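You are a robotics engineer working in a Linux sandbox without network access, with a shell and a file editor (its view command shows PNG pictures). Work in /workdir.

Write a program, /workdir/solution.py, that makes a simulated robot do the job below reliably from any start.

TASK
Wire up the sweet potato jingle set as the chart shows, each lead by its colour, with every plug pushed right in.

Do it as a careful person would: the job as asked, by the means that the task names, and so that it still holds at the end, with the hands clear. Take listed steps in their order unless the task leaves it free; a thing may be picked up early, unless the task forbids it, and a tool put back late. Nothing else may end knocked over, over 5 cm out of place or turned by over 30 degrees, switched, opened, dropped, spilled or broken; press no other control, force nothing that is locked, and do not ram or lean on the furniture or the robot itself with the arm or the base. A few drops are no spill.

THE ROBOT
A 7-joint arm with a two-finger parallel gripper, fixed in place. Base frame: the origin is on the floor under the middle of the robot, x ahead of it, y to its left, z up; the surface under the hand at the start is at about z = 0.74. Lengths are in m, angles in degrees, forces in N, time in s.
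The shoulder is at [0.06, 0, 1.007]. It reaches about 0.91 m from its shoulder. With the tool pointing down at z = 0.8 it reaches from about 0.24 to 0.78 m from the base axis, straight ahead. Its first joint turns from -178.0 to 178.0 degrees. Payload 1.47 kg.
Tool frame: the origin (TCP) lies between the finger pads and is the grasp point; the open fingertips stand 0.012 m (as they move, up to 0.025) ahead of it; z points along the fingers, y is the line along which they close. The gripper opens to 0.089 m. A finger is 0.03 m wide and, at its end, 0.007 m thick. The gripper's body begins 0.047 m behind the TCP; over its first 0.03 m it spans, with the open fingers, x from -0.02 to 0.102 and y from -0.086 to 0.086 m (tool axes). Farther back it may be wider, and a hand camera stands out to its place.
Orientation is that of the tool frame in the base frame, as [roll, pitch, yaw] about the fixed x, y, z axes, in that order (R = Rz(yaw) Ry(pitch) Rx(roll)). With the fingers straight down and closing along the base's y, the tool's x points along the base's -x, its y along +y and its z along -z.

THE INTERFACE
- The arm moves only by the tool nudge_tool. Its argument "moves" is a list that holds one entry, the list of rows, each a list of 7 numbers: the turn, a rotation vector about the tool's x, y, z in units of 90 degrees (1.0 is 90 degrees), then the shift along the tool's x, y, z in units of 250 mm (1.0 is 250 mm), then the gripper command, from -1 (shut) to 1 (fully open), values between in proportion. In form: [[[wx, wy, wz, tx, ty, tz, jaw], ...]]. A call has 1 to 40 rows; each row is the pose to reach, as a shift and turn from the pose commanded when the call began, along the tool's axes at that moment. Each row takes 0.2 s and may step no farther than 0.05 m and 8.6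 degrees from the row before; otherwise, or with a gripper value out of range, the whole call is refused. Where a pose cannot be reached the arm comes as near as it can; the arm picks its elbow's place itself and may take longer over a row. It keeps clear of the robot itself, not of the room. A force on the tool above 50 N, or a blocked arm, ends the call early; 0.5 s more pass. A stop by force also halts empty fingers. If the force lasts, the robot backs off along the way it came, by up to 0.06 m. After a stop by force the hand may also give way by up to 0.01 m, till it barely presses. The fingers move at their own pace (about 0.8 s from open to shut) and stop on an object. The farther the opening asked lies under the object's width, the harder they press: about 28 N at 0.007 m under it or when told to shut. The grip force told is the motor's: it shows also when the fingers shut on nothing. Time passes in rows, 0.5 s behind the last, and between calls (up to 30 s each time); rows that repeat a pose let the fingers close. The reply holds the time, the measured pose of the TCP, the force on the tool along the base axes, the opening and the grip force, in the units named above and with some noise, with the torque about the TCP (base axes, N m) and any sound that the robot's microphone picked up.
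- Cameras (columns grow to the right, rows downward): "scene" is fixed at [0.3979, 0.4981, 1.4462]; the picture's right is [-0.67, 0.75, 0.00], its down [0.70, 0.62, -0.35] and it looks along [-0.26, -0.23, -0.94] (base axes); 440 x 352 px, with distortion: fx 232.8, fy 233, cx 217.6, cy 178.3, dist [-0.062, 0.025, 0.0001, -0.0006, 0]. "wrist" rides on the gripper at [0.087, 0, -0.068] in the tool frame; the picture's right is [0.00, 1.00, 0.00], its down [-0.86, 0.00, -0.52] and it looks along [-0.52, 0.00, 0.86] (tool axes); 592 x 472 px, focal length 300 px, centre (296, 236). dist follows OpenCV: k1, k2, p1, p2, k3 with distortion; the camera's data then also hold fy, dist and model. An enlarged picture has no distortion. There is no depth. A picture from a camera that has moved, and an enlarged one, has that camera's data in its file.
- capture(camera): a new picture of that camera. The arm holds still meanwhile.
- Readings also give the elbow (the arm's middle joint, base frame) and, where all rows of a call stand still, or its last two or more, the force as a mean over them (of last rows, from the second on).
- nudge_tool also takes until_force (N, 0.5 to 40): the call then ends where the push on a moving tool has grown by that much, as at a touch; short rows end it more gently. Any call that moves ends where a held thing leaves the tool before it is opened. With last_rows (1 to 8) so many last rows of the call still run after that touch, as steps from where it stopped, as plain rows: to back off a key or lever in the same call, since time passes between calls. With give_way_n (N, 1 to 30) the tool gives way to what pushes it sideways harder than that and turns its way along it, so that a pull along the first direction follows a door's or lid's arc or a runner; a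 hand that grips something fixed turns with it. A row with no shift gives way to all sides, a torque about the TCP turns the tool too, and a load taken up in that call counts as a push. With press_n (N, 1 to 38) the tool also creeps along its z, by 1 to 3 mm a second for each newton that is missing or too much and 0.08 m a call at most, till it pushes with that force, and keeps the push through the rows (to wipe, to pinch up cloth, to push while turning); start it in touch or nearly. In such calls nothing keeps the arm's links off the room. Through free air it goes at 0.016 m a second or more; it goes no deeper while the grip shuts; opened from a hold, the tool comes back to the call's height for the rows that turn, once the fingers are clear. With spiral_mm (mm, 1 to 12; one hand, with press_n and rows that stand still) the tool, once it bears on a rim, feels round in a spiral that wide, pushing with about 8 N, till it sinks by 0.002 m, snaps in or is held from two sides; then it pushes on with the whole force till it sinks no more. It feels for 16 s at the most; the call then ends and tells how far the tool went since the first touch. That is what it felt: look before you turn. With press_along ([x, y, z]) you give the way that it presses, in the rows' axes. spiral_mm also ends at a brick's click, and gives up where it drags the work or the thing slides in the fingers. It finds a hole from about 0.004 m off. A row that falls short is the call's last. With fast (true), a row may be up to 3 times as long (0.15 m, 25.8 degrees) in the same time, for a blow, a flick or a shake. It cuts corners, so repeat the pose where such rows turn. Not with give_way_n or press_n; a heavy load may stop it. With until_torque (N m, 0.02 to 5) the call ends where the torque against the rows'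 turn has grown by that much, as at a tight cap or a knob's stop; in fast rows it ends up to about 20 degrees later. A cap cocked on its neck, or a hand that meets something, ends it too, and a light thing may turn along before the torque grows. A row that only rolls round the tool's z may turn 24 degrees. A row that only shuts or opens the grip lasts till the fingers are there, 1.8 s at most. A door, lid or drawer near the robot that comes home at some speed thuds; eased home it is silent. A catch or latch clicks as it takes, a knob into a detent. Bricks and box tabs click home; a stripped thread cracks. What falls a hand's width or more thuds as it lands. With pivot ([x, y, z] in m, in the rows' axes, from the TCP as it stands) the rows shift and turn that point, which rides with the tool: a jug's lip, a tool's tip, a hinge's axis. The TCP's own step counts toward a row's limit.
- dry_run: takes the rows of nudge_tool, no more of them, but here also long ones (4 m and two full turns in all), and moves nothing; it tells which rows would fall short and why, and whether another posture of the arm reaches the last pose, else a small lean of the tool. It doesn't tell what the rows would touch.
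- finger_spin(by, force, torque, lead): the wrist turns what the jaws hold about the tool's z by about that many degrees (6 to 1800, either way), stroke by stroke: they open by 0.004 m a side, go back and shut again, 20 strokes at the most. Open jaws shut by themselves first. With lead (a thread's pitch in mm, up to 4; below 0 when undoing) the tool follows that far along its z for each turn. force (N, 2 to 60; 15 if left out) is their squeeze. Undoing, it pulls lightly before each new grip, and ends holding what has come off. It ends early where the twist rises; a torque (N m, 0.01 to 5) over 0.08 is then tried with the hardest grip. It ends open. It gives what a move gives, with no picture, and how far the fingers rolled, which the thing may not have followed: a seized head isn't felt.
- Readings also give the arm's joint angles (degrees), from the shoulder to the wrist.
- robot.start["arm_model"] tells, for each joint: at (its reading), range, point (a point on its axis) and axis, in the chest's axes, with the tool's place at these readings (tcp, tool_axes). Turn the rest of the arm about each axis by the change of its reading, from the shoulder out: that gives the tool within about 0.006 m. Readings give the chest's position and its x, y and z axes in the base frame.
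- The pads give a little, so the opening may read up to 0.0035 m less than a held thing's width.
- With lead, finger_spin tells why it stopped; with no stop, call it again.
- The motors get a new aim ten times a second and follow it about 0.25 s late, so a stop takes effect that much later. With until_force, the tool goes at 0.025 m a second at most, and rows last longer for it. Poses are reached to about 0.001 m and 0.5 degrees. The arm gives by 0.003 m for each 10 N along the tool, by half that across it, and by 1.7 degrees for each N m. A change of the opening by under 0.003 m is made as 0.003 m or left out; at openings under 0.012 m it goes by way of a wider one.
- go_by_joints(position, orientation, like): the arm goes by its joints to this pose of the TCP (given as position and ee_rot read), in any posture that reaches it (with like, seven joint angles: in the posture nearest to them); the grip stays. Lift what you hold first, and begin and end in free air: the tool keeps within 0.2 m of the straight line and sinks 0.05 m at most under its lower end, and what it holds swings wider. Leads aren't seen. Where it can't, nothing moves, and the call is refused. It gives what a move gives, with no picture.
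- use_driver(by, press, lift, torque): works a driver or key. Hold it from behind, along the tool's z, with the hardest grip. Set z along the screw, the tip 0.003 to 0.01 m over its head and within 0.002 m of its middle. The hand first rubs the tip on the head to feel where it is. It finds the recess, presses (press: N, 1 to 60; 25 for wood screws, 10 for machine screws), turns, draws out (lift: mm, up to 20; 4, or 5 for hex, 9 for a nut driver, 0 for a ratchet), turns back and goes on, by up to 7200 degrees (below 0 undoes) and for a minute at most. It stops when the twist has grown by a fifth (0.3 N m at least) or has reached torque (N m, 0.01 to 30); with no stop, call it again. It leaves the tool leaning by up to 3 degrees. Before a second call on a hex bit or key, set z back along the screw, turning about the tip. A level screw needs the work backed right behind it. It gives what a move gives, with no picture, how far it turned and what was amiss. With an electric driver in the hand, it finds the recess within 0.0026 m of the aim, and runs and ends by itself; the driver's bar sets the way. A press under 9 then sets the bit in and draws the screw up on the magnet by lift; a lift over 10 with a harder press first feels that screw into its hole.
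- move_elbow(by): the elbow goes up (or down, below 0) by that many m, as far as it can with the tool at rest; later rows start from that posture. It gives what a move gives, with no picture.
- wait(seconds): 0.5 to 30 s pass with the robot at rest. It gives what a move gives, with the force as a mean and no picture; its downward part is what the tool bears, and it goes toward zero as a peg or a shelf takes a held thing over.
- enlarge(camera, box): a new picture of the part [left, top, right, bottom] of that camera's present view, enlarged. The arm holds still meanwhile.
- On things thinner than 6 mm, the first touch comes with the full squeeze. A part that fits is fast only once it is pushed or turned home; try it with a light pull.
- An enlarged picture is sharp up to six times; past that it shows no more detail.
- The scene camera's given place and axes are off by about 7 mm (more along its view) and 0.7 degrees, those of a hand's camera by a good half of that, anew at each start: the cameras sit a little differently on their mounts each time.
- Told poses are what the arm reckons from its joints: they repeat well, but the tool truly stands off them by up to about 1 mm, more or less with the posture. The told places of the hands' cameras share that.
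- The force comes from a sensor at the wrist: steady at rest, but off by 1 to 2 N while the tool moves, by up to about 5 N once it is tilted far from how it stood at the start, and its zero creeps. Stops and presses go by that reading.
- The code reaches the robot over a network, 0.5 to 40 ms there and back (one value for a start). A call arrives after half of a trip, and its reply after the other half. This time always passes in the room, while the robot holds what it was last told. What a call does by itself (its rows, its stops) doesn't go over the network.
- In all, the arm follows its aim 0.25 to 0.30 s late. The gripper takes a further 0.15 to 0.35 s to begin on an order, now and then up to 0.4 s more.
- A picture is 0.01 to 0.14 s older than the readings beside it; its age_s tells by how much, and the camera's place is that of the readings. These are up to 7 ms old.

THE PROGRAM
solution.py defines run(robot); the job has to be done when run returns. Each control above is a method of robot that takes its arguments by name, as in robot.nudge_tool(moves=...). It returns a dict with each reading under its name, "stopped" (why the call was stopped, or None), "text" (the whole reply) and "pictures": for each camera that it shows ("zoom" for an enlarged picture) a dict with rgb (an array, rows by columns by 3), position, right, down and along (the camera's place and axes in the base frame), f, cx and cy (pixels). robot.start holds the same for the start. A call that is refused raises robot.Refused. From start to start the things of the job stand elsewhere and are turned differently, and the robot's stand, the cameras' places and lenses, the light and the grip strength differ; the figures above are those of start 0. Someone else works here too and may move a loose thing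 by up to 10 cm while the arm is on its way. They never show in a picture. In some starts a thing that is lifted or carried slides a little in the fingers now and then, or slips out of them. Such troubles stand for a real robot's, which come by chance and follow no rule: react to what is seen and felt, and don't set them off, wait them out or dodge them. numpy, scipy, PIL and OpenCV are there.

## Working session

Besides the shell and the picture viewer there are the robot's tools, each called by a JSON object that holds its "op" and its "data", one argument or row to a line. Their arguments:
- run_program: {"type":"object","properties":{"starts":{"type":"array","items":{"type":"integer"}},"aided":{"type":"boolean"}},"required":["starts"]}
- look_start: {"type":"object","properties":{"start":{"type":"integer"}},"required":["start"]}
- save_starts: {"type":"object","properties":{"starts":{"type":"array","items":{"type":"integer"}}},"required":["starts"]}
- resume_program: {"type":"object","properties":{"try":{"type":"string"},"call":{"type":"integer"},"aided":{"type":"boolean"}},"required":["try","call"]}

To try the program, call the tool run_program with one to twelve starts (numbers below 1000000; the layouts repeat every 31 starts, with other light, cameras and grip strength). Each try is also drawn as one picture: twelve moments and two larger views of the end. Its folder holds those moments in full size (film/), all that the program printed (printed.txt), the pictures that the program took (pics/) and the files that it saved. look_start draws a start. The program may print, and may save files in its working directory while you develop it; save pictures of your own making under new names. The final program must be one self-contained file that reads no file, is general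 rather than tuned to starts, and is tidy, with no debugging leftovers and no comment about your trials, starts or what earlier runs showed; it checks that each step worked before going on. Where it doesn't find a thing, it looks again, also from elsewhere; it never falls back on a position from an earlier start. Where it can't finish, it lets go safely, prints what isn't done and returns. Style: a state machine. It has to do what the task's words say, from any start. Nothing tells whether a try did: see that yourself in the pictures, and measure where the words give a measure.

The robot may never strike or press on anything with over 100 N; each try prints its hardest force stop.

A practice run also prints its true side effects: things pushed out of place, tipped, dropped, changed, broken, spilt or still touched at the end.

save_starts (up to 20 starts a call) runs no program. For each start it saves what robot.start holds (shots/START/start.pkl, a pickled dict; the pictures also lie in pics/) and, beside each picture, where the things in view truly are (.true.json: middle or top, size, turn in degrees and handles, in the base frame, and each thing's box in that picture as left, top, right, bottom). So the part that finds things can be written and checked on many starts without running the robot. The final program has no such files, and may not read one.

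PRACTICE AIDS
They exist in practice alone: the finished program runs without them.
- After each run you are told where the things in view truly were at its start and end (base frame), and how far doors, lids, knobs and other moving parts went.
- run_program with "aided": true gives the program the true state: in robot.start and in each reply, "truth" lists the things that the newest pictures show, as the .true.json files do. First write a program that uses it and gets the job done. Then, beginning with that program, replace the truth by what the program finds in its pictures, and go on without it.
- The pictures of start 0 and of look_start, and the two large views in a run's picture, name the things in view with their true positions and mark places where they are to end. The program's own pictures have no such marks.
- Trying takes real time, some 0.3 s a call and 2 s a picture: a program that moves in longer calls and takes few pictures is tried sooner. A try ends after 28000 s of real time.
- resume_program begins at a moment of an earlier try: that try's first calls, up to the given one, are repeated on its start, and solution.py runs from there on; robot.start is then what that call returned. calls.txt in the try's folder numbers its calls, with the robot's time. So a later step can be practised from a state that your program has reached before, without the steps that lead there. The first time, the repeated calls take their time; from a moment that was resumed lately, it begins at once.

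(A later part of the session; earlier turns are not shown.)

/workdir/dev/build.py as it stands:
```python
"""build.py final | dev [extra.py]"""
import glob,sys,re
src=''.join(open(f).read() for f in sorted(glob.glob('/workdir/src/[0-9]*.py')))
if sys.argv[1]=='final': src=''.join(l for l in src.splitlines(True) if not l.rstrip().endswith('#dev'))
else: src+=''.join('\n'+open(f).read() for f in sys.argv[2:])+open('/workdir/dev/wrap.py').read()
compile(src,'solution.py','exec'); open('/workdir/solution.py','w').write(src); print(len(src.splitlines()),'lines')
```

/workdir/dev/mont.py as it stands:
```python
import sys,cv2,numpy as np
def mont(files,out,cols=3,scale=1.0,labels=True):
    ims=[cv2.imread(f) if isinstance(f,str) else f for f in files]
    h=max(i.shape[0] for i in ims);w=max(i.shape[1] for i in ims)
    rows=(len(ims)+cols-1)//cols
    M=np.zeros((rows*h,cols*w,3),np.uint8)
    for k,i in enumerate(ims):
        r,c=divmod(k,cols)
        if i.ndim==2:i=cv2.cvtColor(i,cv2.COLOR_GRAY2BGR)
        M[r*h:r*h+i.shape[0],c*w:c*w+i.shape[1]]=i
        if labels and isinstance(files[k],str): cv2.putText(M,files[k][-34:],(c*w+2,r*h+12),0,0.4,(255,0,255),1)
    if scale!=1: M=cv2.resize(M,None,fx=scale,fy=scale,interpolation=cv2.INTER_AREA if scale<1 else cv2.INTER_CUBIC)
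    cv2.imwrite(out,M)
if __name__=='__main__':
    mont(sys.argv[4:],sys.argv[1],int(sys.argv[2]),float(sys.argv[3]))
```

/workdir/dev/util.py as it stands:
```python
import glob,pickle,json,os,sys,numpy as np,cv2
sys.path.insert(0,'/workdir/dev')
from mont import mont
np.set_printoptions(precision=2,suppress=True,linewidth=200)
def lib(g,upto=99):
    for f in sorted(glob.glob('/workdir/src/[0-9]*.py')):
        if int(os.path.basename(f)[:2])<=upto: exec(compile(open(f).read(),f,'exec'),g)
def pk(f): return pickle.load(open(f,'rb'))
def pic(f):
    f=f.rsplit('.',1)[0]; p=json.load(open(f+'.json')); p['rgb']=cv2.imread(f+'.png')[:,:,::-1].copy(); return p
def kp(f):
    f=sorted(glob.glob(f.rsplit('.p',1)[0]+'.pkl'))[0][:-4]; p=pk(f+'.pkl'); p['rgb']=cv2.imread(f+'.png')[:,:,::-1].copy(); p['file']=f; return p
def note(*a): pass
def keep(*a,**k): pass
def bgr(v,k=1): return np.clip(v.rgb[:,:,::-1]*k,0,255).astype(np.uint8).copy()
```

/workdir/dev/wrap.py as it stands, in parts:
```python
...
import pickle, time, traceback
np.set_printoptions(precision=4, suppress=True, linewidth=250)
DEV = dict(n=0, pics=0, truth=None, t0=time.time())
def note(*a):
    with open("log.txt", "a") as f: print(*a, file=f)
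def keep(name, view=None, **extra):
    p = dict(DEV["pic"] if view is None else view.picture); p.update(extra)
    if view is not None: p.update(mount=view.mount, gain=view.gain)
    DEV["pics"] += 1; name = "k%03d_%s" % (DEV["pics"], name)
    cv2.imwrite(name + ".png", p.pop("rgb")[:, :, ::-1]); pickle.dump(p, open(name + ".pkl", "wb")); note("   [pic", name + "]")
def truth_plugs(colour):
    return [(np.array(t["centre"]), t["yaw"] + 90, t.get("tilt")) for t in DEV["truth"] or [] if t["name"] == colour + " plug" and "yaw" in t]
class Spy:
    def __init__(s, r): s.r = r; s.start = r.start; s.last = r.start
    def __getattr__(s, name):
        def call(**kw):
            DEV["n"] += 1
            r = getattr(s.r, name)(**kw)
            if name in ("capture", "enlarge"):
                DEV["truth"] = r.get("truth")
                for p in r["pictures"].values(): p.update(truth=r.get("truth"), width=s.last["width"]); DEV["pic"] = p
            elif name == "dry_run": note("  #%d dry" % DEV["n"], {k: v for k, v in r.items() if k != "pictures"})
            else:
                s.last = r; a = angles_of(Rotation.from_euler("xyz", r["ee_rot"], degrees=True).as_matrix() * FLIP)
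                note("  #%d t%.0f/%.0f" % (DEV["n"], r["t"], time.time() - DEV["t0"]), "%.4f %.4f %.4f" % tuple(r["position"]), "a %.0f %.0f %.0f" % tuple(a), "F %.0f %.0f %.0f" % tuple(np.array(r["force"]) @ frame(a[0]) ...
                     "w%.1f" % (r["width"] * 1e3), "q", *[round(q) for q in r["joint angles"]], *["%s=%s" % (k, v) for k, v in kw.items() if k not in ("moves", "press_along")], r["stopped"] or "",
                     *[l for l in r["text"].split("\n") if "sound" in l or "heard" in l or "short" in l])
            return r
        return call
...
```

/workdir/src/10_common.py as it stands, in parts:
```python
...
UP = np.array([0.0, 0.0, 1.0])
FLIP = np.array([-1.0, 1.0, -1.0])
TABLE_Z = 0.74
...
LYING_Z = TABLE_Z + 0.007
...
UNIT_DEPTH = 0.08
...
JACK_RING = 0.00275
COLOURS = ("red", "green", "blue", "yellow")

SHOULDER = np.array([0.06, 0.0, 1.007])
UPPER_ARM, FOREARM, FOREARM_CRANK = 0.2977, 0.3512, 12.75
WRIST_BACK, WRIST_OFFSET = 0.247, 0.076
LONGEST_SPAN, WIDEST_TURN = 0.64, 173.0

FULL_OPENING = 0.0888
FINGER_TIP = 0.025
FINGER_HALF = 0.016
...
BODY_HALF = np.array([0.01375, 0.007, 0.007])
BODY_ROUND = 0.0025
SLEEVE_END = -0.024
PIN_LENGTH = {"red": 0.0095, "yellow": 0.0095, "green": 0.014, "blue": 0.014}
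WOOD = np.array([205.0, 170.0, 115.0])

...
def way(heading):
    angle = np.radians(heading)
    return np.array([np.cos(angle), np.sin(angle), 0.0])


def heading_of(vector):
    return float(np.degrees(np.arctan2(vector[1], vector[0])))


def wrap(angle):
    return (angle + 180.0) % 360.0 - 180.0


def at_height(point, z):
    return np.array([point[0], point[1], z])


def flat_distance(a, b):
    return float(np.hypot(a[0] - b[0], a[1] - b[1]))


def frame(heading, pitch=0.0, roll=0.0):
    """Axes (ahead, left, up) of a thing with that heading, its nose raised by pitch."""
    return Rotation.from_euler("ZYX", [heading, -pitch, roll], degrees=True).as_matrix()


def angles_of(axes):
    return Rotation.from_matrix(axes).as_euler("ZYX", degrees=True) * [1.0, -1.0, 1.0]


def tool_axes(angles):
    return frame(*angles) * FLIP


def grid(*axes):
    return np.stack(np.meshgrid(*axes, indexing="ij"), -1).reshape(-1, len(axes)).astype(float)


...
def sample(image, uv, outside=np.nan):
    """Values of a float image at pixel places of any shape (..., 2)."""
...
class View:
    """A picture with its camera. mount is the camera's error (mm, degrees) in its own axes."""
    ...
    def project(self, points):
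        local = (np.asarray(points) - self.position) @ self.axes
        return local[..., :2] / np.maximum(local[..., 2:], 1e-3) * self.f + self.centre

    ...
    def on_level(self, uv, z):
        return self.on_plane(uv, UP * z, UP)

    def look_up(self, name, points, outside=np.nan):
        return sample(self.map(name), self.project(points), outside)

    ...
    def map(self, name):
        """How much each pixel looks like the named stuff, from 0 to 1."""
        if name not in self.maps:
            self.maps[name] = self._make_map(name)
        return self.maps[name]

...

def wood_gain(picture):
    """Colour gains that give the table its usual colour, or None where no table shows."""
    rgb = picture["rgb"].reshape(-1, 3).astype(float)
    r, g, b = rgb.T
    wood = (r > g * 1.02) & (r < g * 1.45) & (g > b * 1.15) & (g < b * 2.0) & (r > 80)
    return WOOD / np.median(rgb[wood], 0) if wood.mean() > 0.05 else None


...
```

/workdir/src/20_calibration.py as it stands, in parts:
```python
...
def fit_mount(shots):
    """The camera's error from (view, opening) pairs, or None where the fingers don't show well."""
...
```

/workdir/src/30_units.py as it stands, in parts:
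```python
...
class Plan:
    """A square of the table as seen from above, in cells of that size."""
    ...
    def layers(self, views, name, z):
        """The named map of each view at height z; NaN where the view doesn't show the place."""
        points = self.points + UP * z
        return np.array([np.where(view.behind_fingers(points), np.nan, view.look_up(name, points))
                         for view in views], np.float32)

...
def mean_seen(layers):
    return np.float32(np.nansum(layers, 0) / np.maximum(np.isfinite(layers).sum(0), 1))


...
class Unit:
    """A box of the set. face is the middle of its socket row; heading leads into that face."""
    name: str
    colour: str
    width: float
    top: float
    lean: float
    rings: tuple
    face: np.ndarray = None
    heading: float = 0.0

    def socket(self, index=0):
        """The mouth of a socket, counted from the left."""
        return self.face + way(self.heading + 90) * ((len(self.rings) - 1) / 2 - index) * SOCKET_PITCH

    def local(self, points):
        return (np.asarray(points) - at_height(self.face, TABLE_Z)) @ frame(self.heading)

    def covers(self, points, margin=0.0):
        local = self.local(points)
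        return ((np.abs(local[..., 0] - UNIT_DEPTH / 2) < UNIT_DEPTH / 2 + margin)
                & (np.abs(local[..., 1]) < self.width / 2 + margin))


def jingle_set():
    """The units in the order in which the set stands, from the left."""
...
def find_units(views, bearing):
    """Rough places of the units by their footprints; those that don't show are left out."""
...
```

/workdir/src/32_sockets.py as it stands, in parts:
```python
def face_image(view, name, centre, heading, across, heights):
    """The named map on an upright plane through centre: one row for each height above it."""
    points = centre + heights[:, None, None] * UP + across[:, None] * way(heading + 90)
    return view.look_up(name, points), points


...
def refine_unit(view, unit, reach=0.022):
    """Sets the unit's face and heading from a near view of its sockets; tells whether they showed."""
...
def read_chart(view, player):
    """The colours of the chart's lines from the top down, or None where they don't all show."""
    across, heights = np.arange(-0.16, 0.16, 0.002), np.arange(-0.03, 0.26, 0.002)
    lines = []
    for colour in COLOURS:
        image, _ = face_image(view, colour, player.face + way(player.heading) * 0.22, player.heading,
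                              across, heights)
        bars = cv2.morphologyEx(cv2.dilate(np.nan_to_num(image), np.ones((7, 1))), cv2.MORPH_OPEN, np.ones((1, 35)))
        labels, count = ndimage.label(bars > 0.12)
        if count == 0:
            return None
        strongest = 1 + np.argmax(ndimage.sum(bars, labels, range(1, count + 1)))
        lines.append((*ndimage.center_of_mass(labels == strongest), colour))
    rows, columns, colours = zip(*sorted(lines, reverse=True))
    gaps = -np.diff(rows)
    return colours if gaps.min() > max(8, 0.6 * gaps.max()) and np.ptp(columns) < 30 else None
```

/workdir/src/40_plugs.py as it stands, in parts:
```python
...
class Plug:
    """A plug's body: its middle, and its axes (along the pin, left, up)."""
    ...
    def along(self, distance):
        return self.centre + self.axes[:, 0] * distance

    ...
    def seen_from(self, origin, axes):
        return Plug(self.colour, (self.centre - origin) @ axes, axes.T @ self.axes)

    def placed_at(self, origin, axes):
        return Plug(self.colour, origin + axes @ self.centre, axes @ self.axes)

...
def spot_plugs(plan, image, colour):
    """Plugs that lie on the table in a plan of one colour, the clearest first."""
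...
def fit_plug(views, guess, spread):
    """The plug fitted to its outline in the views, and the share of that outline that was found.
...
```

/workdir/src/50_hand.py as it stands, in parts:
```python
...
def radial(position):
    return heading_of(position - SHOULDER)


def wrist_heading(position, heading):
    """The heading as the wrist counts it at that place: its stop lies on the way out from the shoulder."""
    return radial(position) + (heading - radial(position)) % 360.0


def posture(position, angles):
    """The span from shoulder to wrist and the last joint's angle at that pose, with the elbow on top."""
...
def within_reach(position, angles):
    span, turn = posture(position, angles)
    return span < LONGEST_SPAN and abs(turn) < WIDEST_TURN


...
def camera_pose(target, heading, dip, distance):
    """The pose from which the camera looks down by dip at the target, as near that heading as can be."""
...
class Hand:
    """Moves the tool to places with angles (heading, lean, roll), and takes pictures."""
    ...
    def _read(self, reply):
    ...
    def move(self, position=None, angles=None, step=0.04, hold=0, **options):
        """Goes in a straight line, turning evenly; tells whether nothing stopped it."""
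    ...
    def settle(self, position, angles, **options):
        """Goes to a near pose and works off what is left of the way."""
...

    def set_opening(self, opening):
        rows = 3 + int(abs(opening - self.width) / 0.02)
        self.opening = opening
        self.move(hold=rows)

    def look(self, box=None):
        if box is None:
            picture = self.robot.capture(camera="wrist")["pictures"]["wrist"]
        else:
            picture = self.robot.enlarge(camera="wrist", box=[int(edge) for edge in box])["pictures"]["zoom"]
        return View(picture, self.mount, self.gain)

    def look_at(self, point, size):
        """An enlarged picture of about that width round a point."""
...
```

```bash
cd /workdir && cat > src/60_planning.py <<'E'


# ---------------------------------------------------------------- planning

HAND_POINTS = np.concatenate([
    grid((-0.016, 0.016), (-0.024, 0.0, 0.024), (0.024, 0.01, -0.01, -0.03)),
    grid((-0.012, 0.012), (-0.031, 0.031), (0.012, 0.0, -0.015)),
    grid((-0.02, 0.0, 0.02), np.linspace(-0.062, 0.062, 7), (-0.045, -0.07, -0.1)),
    grid((0.045, 0.07, 0.102), (-0.02, 0.0, 0.02), (-0.055, -0.095)),
    grid((-0.063, -0.04), (-0.018, 0.0, 0.018), (-0.088, -0.12)),
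    grid((-0.04, 0.0, 0.04), (-0.04, 0.0, 0.04), (-0.13, -0.16, -0.19, -0.22))])


def clearance(units, position, angles):
    """How near the hand at that pose comes to the units."""
    points, nearest = position + HAND_POINTS @ tool_axes(angles).T, []
    for unit in units.values():
        local = unit.local(points)
        boxes = [(0.0, UNIT_DEPTH, unit.width / 2, 0.065), (0.03, 0.05, unit.width / 2 + 0.025, 0.005)]
        for front, back, half, top in boxes + TALL_PARTS.get(unit.name, []):
            beyond = np.maximum([front, -half, -1.0] - local, local - [back, half, top])
            nearest.append((np.linalg.norm(np.maximum(beyond, 0), axis=1) + np.minimum(beyond.max(1), 0)).min())
    return min(nearest)


@dataclass
class Socket:
    """A socket and the colour of the lead that belongs in it."""
    unit: Unit
    index: int
    colour: str
    filled: bool = False
    tries: int = 0

    @property
    def mouth(self):
        return self.unit.socket(self.index)

    @property
    def inward(self):
        return way(self.unit.heading)

    def plug(self, gap=0.0, roll=0.0):
        """A plug in line with the socket, its body that far from the face."""
        return Plug(self.colour, self.mouth - self.inward * (BODY_HALF[0] + gap), frame(self.unit.heading, 0, roll))

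    def pose(self, held, gap, roll, heading):
        """The hand's pose, near that heading, that lines the held plug up with the socket."""
        plug = self.plug(gap, roll)
        axes = plug.axes @ held.axes.T
        angles = angles_of(axes * FLIP)
        angles[0] = heading + wrap(angles[0] - heading)
        return plug.centre - axes @ held.centre, angles

    def stances(self):
        """For each way round that the wrist can turn to this socket: heading, lean, roll and their cost."""
        options = grid(np.arange(self.unit.lean, 31, 2), np.arange(-24, 25, 4))
        costs = 2 * (options[:, 0] - self.unit.lean) + np.abs(options[:, 1]) + options[:, 1] ** 2 / 40
        straight = radial(self.mouth) + wrap(self.unit.heading - radial(self.mouth))
        for heading in (straight, straight + 360.0):
            for index in np.argsort(costs):
                lean, roll = options[index]
                if all(within_reach(*self.pose(usual_hold(lean), gap, roll, heading)) for gap in (-0.01, 0.04)):
                    yield heading, lean, roll, costs[index]
                    break


def usual_hold(lean, above=0.0015):
    """A plug in the tool's axes, held by its rear so that the fingers end that far above its underside."""
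    axes = tool_axes([0.0, lean])
    corners = np.array([[-FINGER_HALF, 0, FINGER_TIP], [FINGER_HALF, 0, FINGER_TIP]]) @ axes.T
    tcp = [BODY_HALF[0] - NOSE_FREE - corners[:, 0].max(), 0.0, above - BODY_HALF[2] - corners[:, 2].min()]
    return Plug("", np.zeros(3), np.eye(3)).seen_from(np.array(tcp), axes)


def grip_pose(plug, lean, above):
    """The hand's pose that takes the plug so, without touching the table."""
    heading, pitch, _ = angles_of(plug.axes)
    angles = np.array([heading, lean + pitch, 0.0])
    axes = tool_axes(angles)
    position = plug.centre - axes @ usual_hold(lean, above).centre
    lowest = position[2] + FINGER_TIP * axes[2, 2] - FINGER_HALF * abs(axes[2, 0])
    angles[0] = wrist_heading(position, heading)
    return position + UP * max(0.0, TABLE_Z + above - lowest), angles


class Table:
    """What lies on a part of the table, as some views show it."""

    def __init__(self, views, plan, units):
        self.plan = plan
        open_ground = units["player"].local(plan.points)[..., 0] < 0.02
        for unit in units.values():
            open_ground &= ~unit.covers(plan.points)
        self.leads = {colour: mean_seen(plan.layers(views, colour, LYING_Z)) * open_ground for colour in COLOURS}

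    def plugs(self, colour):
        return spot_plugs(self.plan, self.leads[colour], colour)

    def cover(self, plug, ahead, left, colours=COLOURS):
        """The area in square mm that leads cover in a rectangle beside a plug."""
        points = grid(np.arange(*ahead, 0.001), np.arange(*sorted(left), 0.001), [0.0]) @ frame(plug.heading).T
        cells = ((plug.centre + points - self.plan.corner) / self.plan.cell)[:, 1::-1]
        return float(np.max([sample(self.leads[colour], cells, 0.0) > 0.3 for colour in colours], 0).sum())

    def crowding(self, plug):
        """How much of other leads lies on the plug, and how much where the fingers go."""
        others = [colour for colour in COLOURS if colour != plug.colour]
        return (self.cover(plug, (-0.022, 0.018), (-0.005, 0.005), others),
                sum(self.cover(plug, (-0.022, 0.014), (side * 0.011, side * 0.024)) for side in (1, -1)))
E
cat > src/70_job.py <<'E'


# ---------------------------------------------------------------- the job

class Job:
    """The state machine. Each state is a method that returns the next state, or None at the end."""

    def __init__(self, robot):
        self.hand = Hand(robot)
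        self.middle = way(heading_of(self.hand.position)) * 0.47
        self.units, self.sockets = {}, []
        self.socket = self.plug = self.held = self.stance = self.top_view = None
        self.above = 0.0

    # -- getting about

    def before_units(self, position, distance, z):
        """The place at height z that is nearest to position and at least that far before the units."""
        player = self.units["player"]
        return at_height(position - way(player.heading) * max(0.0, player.local(position)[0] + distance), z)

    def travel(self, position, angles):
        """Takes the empty hand to a pose, over whatever stands in the way."""
        hand = self.hand
        height = max(hand.position[2], position[2], TABLE_Z + 0.1)
        while self.units and height < TABLE_Z + 0.3 and 0.02 > min(
                clearance(self.units, at_height(place, height), turned)
                for place, turned in zip(np.linspace(hand.position, position, 20), np.linspace(hand.angles, angles, 20))):
            height += 0.02
        if height > hand.position[2] + 0.01 and hand.position[2] < TABLE_Z + 0.25:
            hand.move(at_height(hand.position, min(height, TABLE_Z + 0.25)))
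        over = at_height(position, height if position[2] < TABLE_Z + 0.25 else position[2])
        if not hand.move(over, angles, hold=1) or abs(hand.joints[2]) > 35:
            hand.straighten(at_height(position, max(over[2], TABLE_Z + 0.3)), angles)
        return np.linalg.norm(hand.position - position) < 0.003 or hand.move(position, angles, hold=1)

    # -- learning the scene

    def find_leads(self):
        hand, start = self.hand, heading_of(self.middle)
        hand.move(at_height(hand.position, TABLE_Z + 0.38))
        for swing in (0, 50, -50, 100, -100):
            bearing = start + swing
            for _ in range(4):
                self.travel(*camera_pose(at_height(way(bearing) * 0.45, TABLE_Z), bearing + 180, 83, 0.5))
                gain = wood_gain(hand.look().rgb / hand.gain)
                if gain is None:
                    break
                hand.gain = gain
                plan, view = Plan(way(bearing) * 0.47, 0.45, 0.002), hand.look()
                table, wood = (mean_seen(plan.layers([view], name, TABLE_Z)) for name in ("table", "wood"))
                strewn = (cv2.blur(table, (21, 21)) > 0.75) & (wood < 0.5)
                if strewn.sum() < 100:
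                    break
                self.middle = plan.points[strewn].mean(0)
                note("middle", self.middle, strewn.sum())  #dev
                if abs(wrap(heading_of(self.middle) - bearing)) < 10:
                    return self.calibrate
                bearing = heading_of(self.middle)
        return self.finish

    def calibrate(self):
        hand, bearing = self.hand, heading_of(self.middle)
        for shift, turn in ((8, 270), (-8, 90), (20, 270), (-20, 90)):
            hand.opening = FULL_OPENING
            self.travel(at_height(frame(shift) @ self.middle * 0.95, TABLE_Z + 0.1), (bearing + turn, -10, 0))
            shots = [(hand.look((86, 136, 506, 472)), hand.width)]
            hand.set_opening(0.014)
            shots.append((hand.look((206, 230, 386, 374)), hand.width))
            mount = fit_mount(shots)
            note("mount", mount)  #dev
            if mount is not None:
                hand.mount, hand.opening = mount, FULL_OPENING
                return self.survey
        return self.finish

    def survey(self):
        bearing, views = heading_of(self.middle), []
        for spots in (((-3, -30), (8, -10), (28, 5)), ((40, 20), (-15, -40)), ((20, -20), (-25, -45))):
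            for place, heading in spots:
                self.travel(at_height(way(bearing + place) * 0.43, TABLE_Z + 0.29), (bearing + 360 + heading, 24, 0))
                views.append(self.hand.look())
                keep("u", views[-1])  #dev
            units = find_units(views, bearing)
            if len(units) == len(jingle_set()):
                self.units = units
                row = units["battery"].face + units["sensor"].face - units["speaker"].face - units["lantern"].face
                for unit in units.values():
                    unit.heading = heading_of(row) - 90.0
                if all(self.measure(units[unit.name]) for unit in jingle_set()):
                    return self.study_chart
        return self.finish

    def measure(self, unit):
        face, heading = unit.face, unit.heading
        for turn, dip, reach in ((0, 35, 0.022), (-15, 30, 0.03), (15, 45, 0.03)):
            unit.face, unit.heading = face, heading
            self.travel(*camera_pose(face, heading + turn, dip, 0.25))
            found = refine_unit(self.hand.look_at(face, unit.width + 0.08), unit, min(reach, 0.09 / len(unit.rings)))
            keep(unit.name, face=face, heading=heading, mount=self.hand.mount, gain=self.hand.gain); note(unit.name, found, unit.face, round(unit.heading, 1))  #dev
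            if found:
                return True
        return False

    def study_chart(self):
        player = self.units["player"]
        chart = player.face + way(player.heading) * 0.21 + UP * 0.07
        for turn, dip in ((0, 32), (-10, 40), (10, 25), (20, 35)):
            self.travel(*camera_pose(chart, player.heading + turn, dip, 0.42))
            colours = read_chart(self.hand.look_at(chart, 0.4), player)
            keep("chart", mount=self.hand.mount, gain=self.hand.gain); note("chart", colours)  #dev
            if colours:
                for index, (name, colour) in enumerate(zip(CHART_ROWS, colours)):
                    self.sockets += [Socket(self.units[name], 0, colour), Socket(player, index, colour)]
                return self.choose
        return self.finish

    # -- taking a plug

    def overview(self):
        hand, player = self.hand, self.units["player"]
        inward = way(player.heading)
        hand.opening = FULL_OPENING
        under = at_height(player.face - inward * min(0.3, player.face @ inward - 0.39), TABLE_Z)
        self.travel(*camera_pose(under, player.heading + 180, 82, 0.52))
        views = [hand.look(box) for box in ((0, 20, 320, 276), (272, 20, 592, 276))]
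        for view in views: keep("t", view, units={k: (u.face, u.heading) for k, u in self.units.items()})  #dev
        return Table(views, Plan(player.face - inward * 0.17, 0.48, 0.0015), self.units), views[0]

    def loose_plugs(self, table, view, colour):
        seated = [view.on_level(view.project(socket.plug().centre), LYING_Z)
                  for socket in self.sockets if socket.filled and socket.colour == colour]
        plugs = [plug for plug in table.plugs(colour) if all(flat_distance(plug.centre, s) > 0.015 for s in seated)]
        return plugs[:2 - len(seated)]

    def best_stance(self, socket, plug):
        start = wrist_heading(plug.centre, plug.heading)
        return min(((cost + abs(heading - start) / 6, heading, lean, roll)
                    for heading, lean, roll, cost in socket.stances()))

    def choose(self):
        if all(socket.filled for socket in self.sockets):
            return self.review
        table, view = self.overview()
        options = []
        for rank, colour in enumerate(ORDER):
            empty = [socket for socket in self.sockets if socket.colour == colour and not socket.filled]
            if not empty or empty[0].tries >= MOST_TRIES:
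                continue
            socket = empty[0]
            for plug in self.loose_plugs(table, view, colour):
                _, _, lean, _ = self.best_stance(socket, plug)
                on_top, beside = table.crowding(plug)
                cost = (rank + 5 * len(empty) + 4 * socket.tries + min(on_top, 20) + min(beside / 10, 6)
                        + 20 * (clearance(self.units, *grip_pose(plug, lean, 0.002)) < 0.003)
                        + 5 * flat_distance(plug.centre, socket.mouth))
                note("option", colour, socket.unit.name, plug.centre, round(plug.heading), "s%.2f" % plug.score, on_top, beside, "cost %.1f" % cost)  #dev
                options.append((cost, socket, plug))
        if not options:
            return self.finish
        _, self.socket, self.plug = min(options, key=lambda option: option[0])
        self.socket.tries += 1
        return self.inspect

    def inspect(self):
        hand, guess = self.hand, self.plug
        self.travel(*camera_pose(guess.centre, radial(guess.centre) + 180, 88, 0.3))
        self.top_view = hand.look_at(guess.centre, 0.16)
        keep("top_" + guess.colour, self.top_view)  #dev
        table = Table([self.top_view], Plan(guess.centre, 0.08, 0.001), self.units)
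        plugs = self.loose_plugs(table, self.top_view, guess.colour)
        if not plugs:
            return self.choose
        nearest = min(plugs, key=lambda plug: flat_distance(plug.centre, guess.centre))
        self.plug, found = fit_plug([self.top_view], nearest, (5, 5, 0.3, 0.3, 0.5, 10))
        report("top", self.plug, found, table.crowding(self.plug))  #dev
        if found < 0.4:
            return self.choose
        self.above = 0.005 if table.crowding(self.plug)[1] > 5 else 0.0015
        self.stance = self.best_stance(self.socket, self.plug)[1:]
        note("stance", self.socket.unit.name, self.stance, list(self.socket.stances()))  #dev
        return self.grasp

    def grasp(self):
        hand, lean = self.hand, self.stance[1]
        position, angles = grip_pose(self.plug, lean, self.above)
        hand.opening = 0.028
        if not self.travel(position + UP * 0.045, angles):
            return self.choose
        view = hand.look_at(self.plug.centre, 0.09)
        keep("hov_" + self.plug.colour, view)  #dev
        self.plug, found = fit_plug([self.top_view, view], self.plug, (5, 5, 5, 0.5, 3, 10))
        report("hover", self.plug, found)  #dev
        if found < 0.6:
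            return self.choose
        position, angles = grip_pose(self.plug, lean, self.above)
        angles[0] = hand.angles[0] + wrap(angles[0] - hand.angles[0])
        if clearance(self.units, position, angles) < 0.002:
            return self.choose
        hand.move(position + UP * 0.018, angles, step=0.015)
        hand.settle(position, angles, until_force=6)
        hand.set_opening(0.0)
        if abs(hand.width - 0.0135) > 0.002:
            return self.let_go
        self.held = self.plug.seen_from(hand.position, hand.axes)
        self.held.centre[1] = 0.0
        self.held.axes = usual_hold(lean).axes
        return self.carry if self.check_hold() else self.let_go

    def check_hold(self):
        """Looks how the plug sits in the fingers; tells whether it is still well held."""
        hand = self.hand
        if hand.width < 0.01:
            return False
        view = hand.look_at(self.held.placed_at(hand.position, hand.axes).along(0.008), 0.075)
        keep("held_" + self.held.colour, view, held=(self.held.centre, self.held.axes), mouth=self.socket.mouth)  #dev
        plug, found = fit_plug([view], self.held.placed_at(view.tcp, view.tool_axes), (1, 0.3, 1, 0.1, 2, 0.2))
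        report("held", plug, found)  #dev
        if found > 0.5:
            self.held = plug.seen_from(view.tcp, view.tool_axes)
        return found > 0.5

    def carry(self):
        hand, (heading, _, roll) = self.hand, self.stance
        position, angles = self.socket.pose(self.held, PIN_LENGTH[self.held.colour] + 0.01, roll, heading)
        start, height = hand.angles.copy(), TABLE_Z + 0.11
        path = [(hand.position + UP * 0.02, start), (self.before_units(hand.position, 0.1, height), start),
                (self.before_units(position, 0.1, height), angles),
                (position - self.socket.inward * 0.005 + UP * 0.025, angles), (position, angles)]
        for pose in path:
            if not hand.move(*pose, step=0.02, until_force=8):
                return self.let_go
        return self.push

    def push(self):
        hand, socket, (heading, _, roll) = self.hand, self.socket, self.stance
        if not self.check_hold():
            return self.let_go
        hand.settle(*socket.pose(self.held, PIN_LENGTH[socket.colour] + 0.003, roll, heading))
        hand.move(hold=4, press_n=36, press_along=[float(v) for v in socket.inward @ hand.axes], spiral_mm=4)
        plug = self.held.placed_at(hand.position, hand.axes); note("pushed", (plug.along(BODY_HALF[0]) - socket.mouth) @ frame(heading) * 1e3)  #dev
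        return self.release

    def release(self):
        hand, socket, (heading, _, roll) = self.hand, self.socket, self.stance
        hand.move(hold=2)
        self.check_hold()  #dev
        hand.set_opening(0.028)
        hand.move(hand.position + UP * 0.04 - socket.inward * 0.01, step=0.015)
        view = hand.look_at(socket.plug().centre, 0.08)
        keep("seat_" + socket.colour, view, mouth=socket.mouth, heading=heading, roll=roll)  #dev
        plug, found = fit_plug([view], socket.plug(0.001, roll), (5, 1, 0.1, 10, 1, 2))
        gap = (socket.mouth - plug.along(BODY_HALF[0])) @ socket.inward
        report("seat", plug, found, "gap %.1f" % (gap * 1e3))  #dev
        socket.filled = found > 0.5 and gap < 0.003
        hand.move(self.before_units(hand.position, 0.1, TABLE_Z + 0.17))
        return self.choose

    def let_go(self):
        hand = self.hand
        hand.set_opening(0.028)
        hand.move(hand.position + UP * 0.08, step=0.02)
        return self.choose

    def review(self):
        return self.finish

    def finish(self):
        if self.units:
            self.overview()
        for socket in self.sockets:
            if not socket.filled:
                print(f"Not done: the {socket.colour} lead is not plugged into the {socket.unit.name}.")


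def run(robot):
    state = Job(robot).find_leads
    while state is not None:
        note("==", state.__name__)  #dev
        state = state()
E
python3 - <<'E'
p='/workdir/src/10_common.py'; s=open(p).read()
s=s.replace('''def wood_gain(picture):''','def wood_gain(rgb):').replace('''rgb = picture["rgb"].reshape(-1, 3).astype(float)''','rgb = rgb.reshape(-1, 3)')
s=s.replace('''COLOURS = ("red", "green", "blue", "yellow")
''','''COLOURS = ("red", "green", "blue", "yellow")
ORDER = ("blue", "green", "red", "yellow")
CHART_ROWS = ("battery", "sensor", "speaker", "lantern")
TALL_PARTS = {"sensor": [(0.038, 0.075, 0.028, 0.152)], "speaker": [(0.036, 0.08, 0.037, 0.152)],
              "lantern": [(0.028, 0.13, 0.05, 0.18), (0.042, 0.12, 0.04, 0.225)],
              "player": [(0.14, 0.3, 0.3, 0.27)]}
MOST_TRIES = 3
''').replace("SLEEVE_END = -0.024\n","SLEEVE_END = -0.024\nNOSE_FREE = 0.003\n")
open(p,'w').write(s)
p='/workdir/src/30_units.py'; s=open(p).read()
s=s.replace("    top: float\n","")
for t in ("0.065","0.15","0.06","0.225"):
    import re; s=re.sub(r'(Unit\("\w+", "\w+", [\d.]+), '+re.escape(t)+r', ([\d.]+, \()',r'\1, \2',s)
open(p,'w').write(s)
p='/workdir/src/50_hand.py'; s=open(p).read()
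s=s.replace('''    def set_opening''','''    def straighten(self, position, angles):
        """Rises and goes to a pose by the joints, so that the elbow ends on top."""
        self.move(at_height(self.position, max(self.position[2], position[2])))
        orientation = Rotation.from_matrix(tool_axes(angles)).as_euler("xyz", degrees=True)
        like = [radial(position), 0.0, 0.0, 110.0, 0.0, 70.0, float(np.clip(posture(position, angles)[1], -175, 175))]
        try:
            self._read(self.robot.go_by_joints(position=[*map(float, position)],
                                               orientation=[*map(float, orientation)], like=like))
        except self.robot.Refused:
            self.move(angles=(radial(self.position) + 180.0, 0.0, 0.0))

    def set_opening''')
open(p,'w').write(s)
p='/workdir/dev/wrap.py'; s=open(p).read()
s=s.replace("s.start = r.start;","s.start = r.start; s.Refused = r.Refused;")
s=s.replace('''class Spy:''','''def report(tag, plug, found, *more):
    T = truth_plugs(plug.colour); a = angles_of(plug.axes); e = ""
    if T:
        c, h, tilt = min(T, key=lambda t: np.linalg.norm(t[0] - plug.centre))
        e = "err %.1f %.1f %.1f h%.1f tilt%s" % (*(plug.along((PIN_LENGTH[plug.colour] - .0095) / 2) - c) @ frame(h) * 1e3, wrap(a[0] - h), tilt)
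    note(">", tag, plug.colour, plug.centre, "a %.0f %.1f %.0f" % tuple(a), "q%.2f" % found, "ch", fit_plug.dbg[0].round(1), e, *more)
class Spy:''').replace("np.set_printoptions(precision=4, suppress=True, linewidth=250)","np.set_printoptions(precision=4, suppress=True, linewidth=250, legacy='1.25')")
open(p,'w').write(s)
E
grep -n 'Unit("' src/30_units.py; python3 dev/build.py dev
```

```text
66:    return [Unit("battery", "black", 0.07, 0.0, (BARREL_RING,)),
67:            Unit("sensor", "white", 0.05, 9.0, (JACK_RING,)),
68:            Unit("player", "white", 0.195, 3.0, (BARREL_RING, JACK_RING, JACK_RING, BARREL_RING)),
69:            Unit("speaker", "black", 0.07, 10.0, (JACK_RING,)),
70:            Unit("lantern", "brown", 0.07, 14.0, (BARREL_RING,))]
1163 lines
```

{"op": "run_program", "data": {
  "starts": [0,1,6],
  "aided": true
}}

```text
start 0: the program ran to its end; ended at 79 s after 42 calls; force stops 0; side effects: none; picture: runs/012_start0/film.png
truly, at the start (base frame, m): red lead middle [0.062, 0.629, 0.743]; red plug middle [0.109, 0.493, 0.747], turned -151.0 degrees; red plug middle [0.155, 0.518, 0.747], turned -151.0 degrees; green lead middle [0.548, 0.313, 0.743]; green plug middle [0.419, 0.359, 0.747], turned 75.0 degrees; green plug middle [0.433, 0.41, 0.747], turned 75.0 degrees; blue lead middle [0.16, 0.653, 0.743]; blue plug middle [0.253, 0.539, 0.747], turned -131.0 degrees; blue plug middle [0.287, 0.578, 0.747], turned -131.0 degrees; yellow lead middle [0.462, 0.134, 0.743]; yellow plug middle [0.365, 0.241, 0.747], turned 32.0 degrees; yellow plug middle [0.41, 0.269, 0.747], turned 32.0 degrees
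truly, at the end (base frame, m): red lead middle [0.062, 0.629, 0.743]; red plug middle [0.109, 0.493, 0.747], turned -151.0 degrees; red plug middle [0.155, 0.518, 0.747], turned -151.0 degrees; green lead middle [0.548, 0.313, 0.743]; green plug middle [0.419, 0.359, 0.747], turned 75.0 degrees; green plug middle [0.433, 0.41, 0.747], turned 75.0 degrees; blue lead middle [0.16, 0.653, 0.743]; blue plug middle [0.253, 0.539, 0.747], turned -131.0 degrees; blue plug middle [0.287, 0.578, 0.747], turned -131.0 degrees; yellow lead middle [0.462, 0.134, 0.743]; yellow plug middle [0.365, 0.241, 0.747], turned 32.0 degrees; yellow plug middle [0.41, 0.269, 0.747], turned 32.0 degrees

start 1: the program ran to its end; ended at 80 s after 45 calls; force stops 0; side effects: none; picture: runs/012_start1/film.png
truly, at the start (base frame, m): red lead middle [0.076, 0.408, 0.743]; red plug middle [0.203, 0.339, 0.747], turned -108.0 degrees; red plug middle [0.219, 0.388, 0.747], turned -108.0 degrees; green lead middle [0.547, 0.208, 0.743]; green plug middle [0.418, 0.279, 0.747], turned 51.0 degrees; green plug middle [0.451, 0.319, 0.747], turned 51.0 degrees; blue lead middle [0.263, 0.453, 0.743]; blue plug middle [0.354, 0.337, 0.747], turned -132.0 degrees; blue plug middle [0.388, 0.375, 0.747], turned -132.0 degrees; yellow lead middle [0.398, 0.033, 0.74]; yellow plug middle [0.327, 0.159, 0.747], turned 19.0 degrees; yellow plug middle [0.376, 0.175, 0.747], turned 19.0 degrees
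truly, at the end (base frame, m): red lead middle [0.076, 0.408, 0.743]; red plug middle [0.203, 0.339, 0.747], turned -108.0 degrees; red plug middle [0.219, 0.388, 0.747], turned -108.0 degrees; green lead middle [0.547, 0.208, 0.743]; green plug middle [0.418, 0.279, 0.747], turned 51.0 degrees; green plug middle [0.451, 0.319, 0.747], turned 51.0 degrees; blue lead middle [0.263, 0.453, 0.743]; blue plug middle [0.354, 0.337, 0.747], turned -132.0 degrees; blue plug middle [0.388, 0.375, 0.747], turned -132.0 degrees; yellow lead middle [0.398, 0.033, 0.74]; yellow plug middle [0.327, 0.159, 0.747], turned 19.0 degrees; yellow plug middle [0.376, 0.175, 0.747], turned 19.0 degrees

start 6: the program ran to its end; ended at 89 s after 53 calls; force stops 0; side effects: none; picture: runs/012_start6/film.png
truly, at the start (base frame, m): red lead middle [0.109, 0.475, 0.741]; red plug middle [0.229, 0.393, 0.747], turned -114.0 degrees; red plug middle [0.25, 0.441, 0.747], turned -114.0 degrees; green lead middle [0.498, 0.341, 0.743]; green plug middle [0.378, 0.425, 0.747], turned 45.0 degrees; green plug middle [0.415, 0.462, 0.747], turned 45.0 degrees; blue lead middle [0.286, 0.658, 0.743]; blue plug middle [0.334, 0.533, 0.747], turned -167.0 degrees; blue plug middle [0.385, 0.545, 0.747], turned -167.0 degrees; yellow lead middle [0.439, 0.167, 0.743]; yellow plug middle [0.337, 0.27, 0.747], turned 35.0 degrees; yellow plug middle [0.38, 0.299, 0.747], turned 35.0 degrees
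truly, at the end (base frame, m): red lead middle [0.109, 0.475, 0.741]; red plug middle [0.229, 0.393, 0.747], turned -114.0 degrees; red plug middle [0.25, 0.441, 0.747], turned -114.0 degrees; green lead middle [0.498, 0.341, 0.743]; green plug middle [0.378, 0.425, 0.747], turned 45.0 degrees; green plug middle [0.415, 0.462, 0.747], turned 45.0 degrees; blue lead middle [0.286, 0.658, 0.743]; blue plug middle [0.334, 0.533, 0.747], turned -167.0 degrees; blue plug middle [0.385, 0.545, 0.747], turned -167.0 degrees; yellow lead middle [0.439, 0.167, 0.743]; yellow plug middle [0.337, 0.27, 0.747], turned 35.0 degrees; yellow plug middle [0.38, 0.299, 0.747], turned 35.0 degrees
```

```bash
cd /workdir && grep -v pic runs/012_start1/log.txt | cut -c1-200 | head -50; cat > /tmp/d.py <<'E'
import sys; sys.path.insert(0,'dev')
from util import *
lib(globals(),50); ims=[]
for d in ('012_start0','012_start1','012_start6','011_start4'):
    u=jingle_set()[2]; p=kp(f'runs/{d}/k*_player'); u.face,u.heading=p['face'],p['heading']; p=kp(f'runs/{d}/k*_chart'); v=View(p,p['mount'],p['gain'])
    across, heights = np.arange(-0.22, 0.22, 0.001), np.arange(-0.06, 0.26, 0.001)
    _,pts=face_image(v,'red',u.face+way(u.heading)*.22,u.heading,across,heights); ims.append(np.uint8(np.clip(sample(v.rgb,v.project(pts),0),0,255))[::-1,::-1,::-1].copy())
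    ims.append(np.uint8(np.clip(sum(v.look_up(k,pts,0)[...,None]*c for k,c in dict(red=(0,0,255),green=(0,255,0),blue=(255,0,0),yellow=(0,255,255)).items()),0,255))[::-1,::-1].copy())
mont(ims,'/tmp/m1.png',4,.7)
E
python3 /tmp/d.py
```

```text
== find_leads
  #1 t1/1 0.0772 0.3669 1.1197 a 0 -0 -0 F 0 0 -0 w88.8 q 86 -20 1 112 0 88 -93 
  #2 t4/3 0.0944 0.4498 1.1398 a -102 -24 -0 F -0 -0 0 w88.8 q 68 -24 15 120 5 60 4 
middle [0.2134 0.437  0.    ] 1609
  #5 t6/5 0.2027 0.4126 1.1397 a -116 -24 -0 F 0 -0 -0 w88.8 q 60 -26 9 122 2 60 5 
middle [0.2742 0.396  0.    ] 2067
== calibrate
  #8 t9/8 0.2051 0.4094 1.1405 a -35 -10 -0 F 0 0 -0 w88.8 q 70 -9 -4 99 9 88 -80 
  #9 t12/10 0.2060 0.4082 0.8394 a -35 -10 0 F -0 -0 -0 w88.8 q 68 4 -1 137 16 39 -90 
  #11 t15/12 0.2060 0.4084 0.8395 a -35 -10 0 F 0 -0 -0 w13.7 q 68 4 -1 137 16 39 -90 
mount [-1.2416 -3.3579  3.205  -0.2305 -0.364   0.2184]
== survey
  #13 t17/14 0.2060 0.4092 0.9902 a -35 -10 0 F 0 -0 -0 w88.4 q 73 -9 -7 124 10 64 -83 
  #14 t20/16 0.2635 0.3399 1.0299 a 25 24 0 F 0 0 0 w88.4 q 74 -30 -7 141 -24 54 -126 
  #16 t21/18 0.1926 0.3843 1.0297 a 46 24 -0 F -0 0 -0 w88.4 q 83 -30 -6 141 -20 49 -137 
  #18 t23/20 0.0506 0.4274 1.0296 a 60 24 0 F -0 0 0 w88.4 q 92 -24 5 137 -16 48 -135 
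  #20 t30/30 0.1438 0.5597 1.0292 a 45 24 0 F 0 0 0 w88.4 q 84 4 3 109 -20 51 -128 
  #21 t31/32 0.1442 0.5596 0.8904 a 45 24 0 F -0 0 -0 w88.4 q 86 13 -2 120 -29 31 -118 
battery True [0.2145 0.6314 0.773 ] 45.0
  #23 t33/34 0.2392 0.4641 0.8910 a 45 24 0 F -0 0 -0 w88.4 q 76 0 -6 138 -27 22 -132 
sensor True [0.3135 0.5324 0.773 ] 44.8
  #25 t36/36 0.3813 0.3230 0.8924 a 39 24 -0 F -0 0 -0 w88.4 q 66 -9 -22 149 -18 16 -159 
player True [0.4582 0.3875 0.773 ] 45.1
  #27 t44/42 0.5032 0.2013 0.8924 a 106 11 -21 F -0 0 0 w88.4 q 30 -2 -6 141 23 20 80 
  #28 t47/44 0.5281 0.1751 0.8922 a 45 24 0 F -0 -0 0 w88.4 q 26 1 -7 137 28 23 130 
speaker True [0.6028 0.2427 0.773 ] 45.0
  #30 t49/46 0.6274 0.0767 0.8926 a 45 24 -0 F -0 -0 0 w88.4 q 16 15 -12 118 33 34 114 
lantern True [0.7019 0.1437 0.773 ] 45.2
== study_chart
  #32 t51/48 0.6269 0.0763 0.9901 a 45 24 -0 F -0 0 0 w88.4 q 17 7 -15 111 24 47 123 
  #33 t59/53 0.4487 0.3290 1.0351 a -22 13 23 F 0 -0 0 w88.4 q 45 -12 -4 128 -2 37 -119 
  #34 t62/54 0.4134 0.3799 1.0456 a 39 27 -0 F -0 -0 0 w88.4 q 53 -11 -4 125 -8 40 -166 
chart None
  #36 t63/56 0.4278 0.4107 1.0774 a 35 19 0 F -0 -0 0 w88.4 q 53 0 -3 105 -6 57 -163 
chart None
  #38 t72/61 0.4480 0.3257 1.0216 a 104 22 -24 F -1 0 0 w88.4 q 31 -14 7 134 20 30 105 
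  #39 t74/63 0.4508 0.3149 1.0128 a 55 34 -0 F -0 0 0 w88.4 q 25 -14 11 137 28 28 140 
chart None
  #41 t75/64 0.5060 0.3205 1.0584 a 65 24 0 F -0 0 0 w88.4 q 22 -2 10 111 17 52 138 
chart None
== finish
  #43 t80/68 0.3238 0.2535 1.1581 a -134 -23 0 F 0 0 0 w88.4 q 49 -39 -3 127 -3 68 1 
```

View /tmp/m1.png

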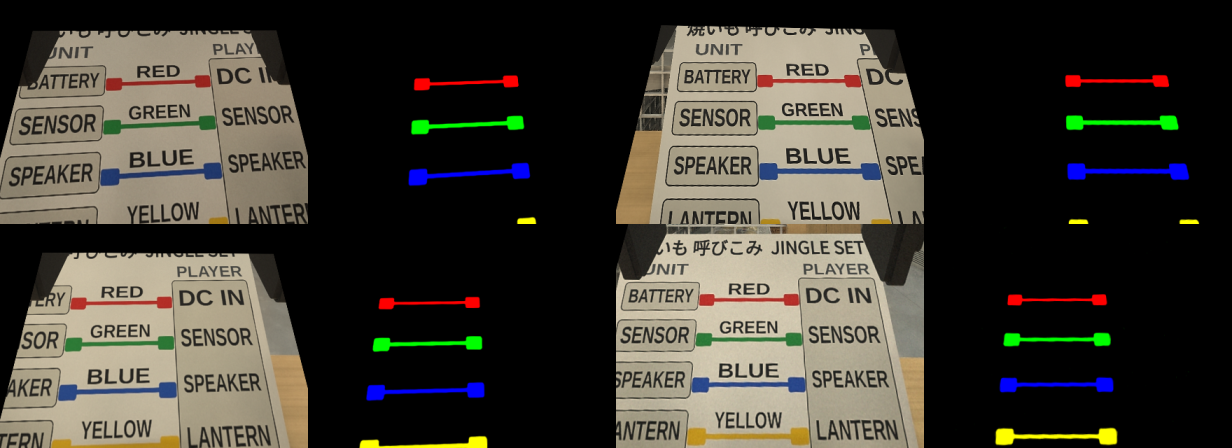

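```bash
cd /workdir && sed -i 's/np.arange(-0.03, 0.26, 0.002)/np.arange(-0.1, 0.22, 0.002)/; s/way(player.heading) \* 0.22, player/way(player.heading) * 0.19, player/; s/max(8, 0.6 \* gaps.max())/max(8, 0.5 * gaps.max())/' src/32_sockets.py && python3 dev/build.py dev
```

```text
1163 lines
```

{"op": "run_program", "data": {
  "starts": [0,1,6],
  "aided": true
}}

```text
start 0: the program ran to its end; ended at 697 s after 346 calls; force stops 1, the hardest at 53 N; side effects: none; picture: runs/013_start0/film.png
truly, at the start (base frame, m): red lead middle [0.062, 0.629, 0.743]; red plug middle [0.109, 0.493, 0.747], turned -151.0 degrees; red plug middle [0.155, 0.518, 0.747], turned -151.0 degrees; green lead middle [0.548, 0.313, 0.743]; green plug middle [0.419, 0.359, 0.747], turned 75.0 degrees; green plug middle [0.433, 0.41, 0.747], turned 75.0 degrees; blue lead middle [0.16, 0.653, 0.743]; blue plug middle [0.253, 0.539, 0.747], turned -131.0 degrees; blue plug middle [0.287, 0.578, 0.747], turned -131.0 degrees; yellow lead middle [0.462, 0.134, 0.743]; yellow plug middle [0.365, 0.241, 0.747], turned 32.0 degrees; yellow plug middle [0.41, 0.269, 0.747], turned 32.0 degrees
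truly, at the end (base frame, m): red lead middle [0.159, 0.595, 0.756]; red plug middle [0.135, 0.764, 0.774], turned -44.0 degrees; red plug middle [0.328, 0.571, 0.775], turned -45.0 degrees; green lead middle [0.206, 0.529, 0.755]; green plug middle [0.235, 0.667, 0.774], turned -45.0 degrees; green plug middle [0.36, 0.535, 0.775], turned -45.0 degrees; blue lead middle [0.163, 0.656, 0.743]; blue plug middle [0.254, 0.539, 0.747], turned -138.0 degrees; blue plug middle [0.287, 0.579, 0.747], turned -130.0 degrees; yellow lead middle [0.438, 0.282, 0.754]; yellow plug middle [0.427, 0.466, 0.774], turned -44.0 degrees; yellow plug middle [0.622, 0.276, 0.774], turned -45.0 degrees
Not done: the green lead is not plugged into the player.
Not done: the blue lead is not plugged into the speaker.
Not done: the blue lead is not plugged into the player.
Not done: the yellow lead is not plugged into the player.

start 1: the program ran to its end; ended at 641 s after 311 calls; force stops 0; side effects: none; picture: runs/013_start1/film.png
truly, at the start (base frame, m): red lead middle [0.076, 0.408, 0.743]; red plug middle [0.203, 0.339, 0.747], turned -108.0 degrees; red plug middle [0.219, 0.388, 0.747], turned -108.0 degrees; green lead middle [0.547, 0.208, 0.743]; green plug middle [0.418, 0.279, 0.747], turned 51.0 degrees; green plug middle [0.451, 0.319, 0.747], turned 51.0 degrees; blue lead middle [0.263, 0.453, 0.743]; blue plug middle [0.354, 0.337, 0.747], turned -132.0 degrees; blue plug middle [0.388, 0.375, 0.747], turned -132.0 degrees; yellow lead middle [0.398, 0.033, 0.74]; yellow plug middle [0.327, 0.159, 0.747], turned 19.0 degrees; yellow plug middle [0.376, 0.175, 0.747], turned 19.0 degrees
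truly, at the end (base frame, m): red lead middle [0.085, 0.536, 0.743]; red plug middle [0.192, 0.604, 0.768], turned -43.0 degrees; red plug middle [0.202, 0.623, 0.761], turned -51.0 degrees; green lead middle [0.402, 0.392, 0.764]; green plug middle [0.434, 0.397, 0.774], turned -45.0 degrees; green plug middle [0.306, 0.524, 0.774], turned -44.0 degrees; blue lead middle [0.438, 0.209, 0.76]; blue plug middle [0.465, 0.358, 0.774], turned 161.0 degrees; blue plug middle [0.594, 0.233, 0.774], turned -46.0 degrees; yellow lead middle [0.405, 0.034, 0.741]; yellow plug middle [0.365, 0.166, 0.747], turned 8.0 degrees; yellow plug middle [0.382, 0.178, 0.747], turned 15.0 degrees
Not done: the red lead is not plugged into the battery.
Not done: the red lead is not plugged into the player.
Not done: the blue lead is not plugged into the player.
Not done: the yellow lead is not plugged into the lantern.
Not done: the yellow lead is not plugged into the player.

start 6: the program ran to its end; ended at 525 s after 262 calls; force stops 1, the hardest at 68 N; side effects: none; picture: runs/013_start6/film.png
truly, at the start (base frame, m): red lead middle [0.109, 0.475, 0.741]; red plug middle [0.229, 0.393, 0.747], turned -114.0 degrees; red plug middle [0.25, 0.441, 0.747], turned -114.0 degrees; green lead middle [0.498, 0.341, 0.743]; green plug middle [0.378, 0.425, 0.747], turned 45.0 degrees; green plug middle [0.415, 0.462, 0.747], turned 45.0 degrees; blue lead middle [0.286, 0.658, 0.743]; blue plug middle [0.334, 0.533, 0.747], turned -167.0 degrees; blue plug middle [0.385, 0.545, 0.747], turned -167.0 degrees; yellow lead middle [0.439, 0.167, 0.743]; yellow plug middle [0.337, 0.27, 0.747], turned 35.0 degrees; yellow plug middle [0.38, 0.299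, 0.747], turned 35.0 degrees
truly, at the end (base frame, m): red lead middle [0.213, 0.578, 0.756]; red plug middle [0.397, 0.57, 0.775], turned -45.0 degrees; red plug middle [0.203, 0.761, 0.775], turned -44.0 degrees; green lead middle [0.335, 0.585, 0.755]; green plug middle [0.434, 0.538, 0.774], turned -45.0 degrees; green plug middle [0.306, 0.667, 0.774], turned -45.0 degrees; blue lead middle [0.285, 0.658, 0.743]; blue plug middle [0.334, 0.533, 0.747], turned -167.0 degrees; blue plug middle [0.385, 0.544, 0.747], turned -164.0 degrees; yellow lead middle [0.506, 0.283, 0.757]; yellow plug middle [0.498, 0.467, 0.775], turned -45.0 degrees; yellow plug middle [0.69, 0.273, 0.775], turned -46.0 degrees
Not done: the blue lead is not plugged into the speaker.
Not done: the blue lead is not plugged into the player.
```

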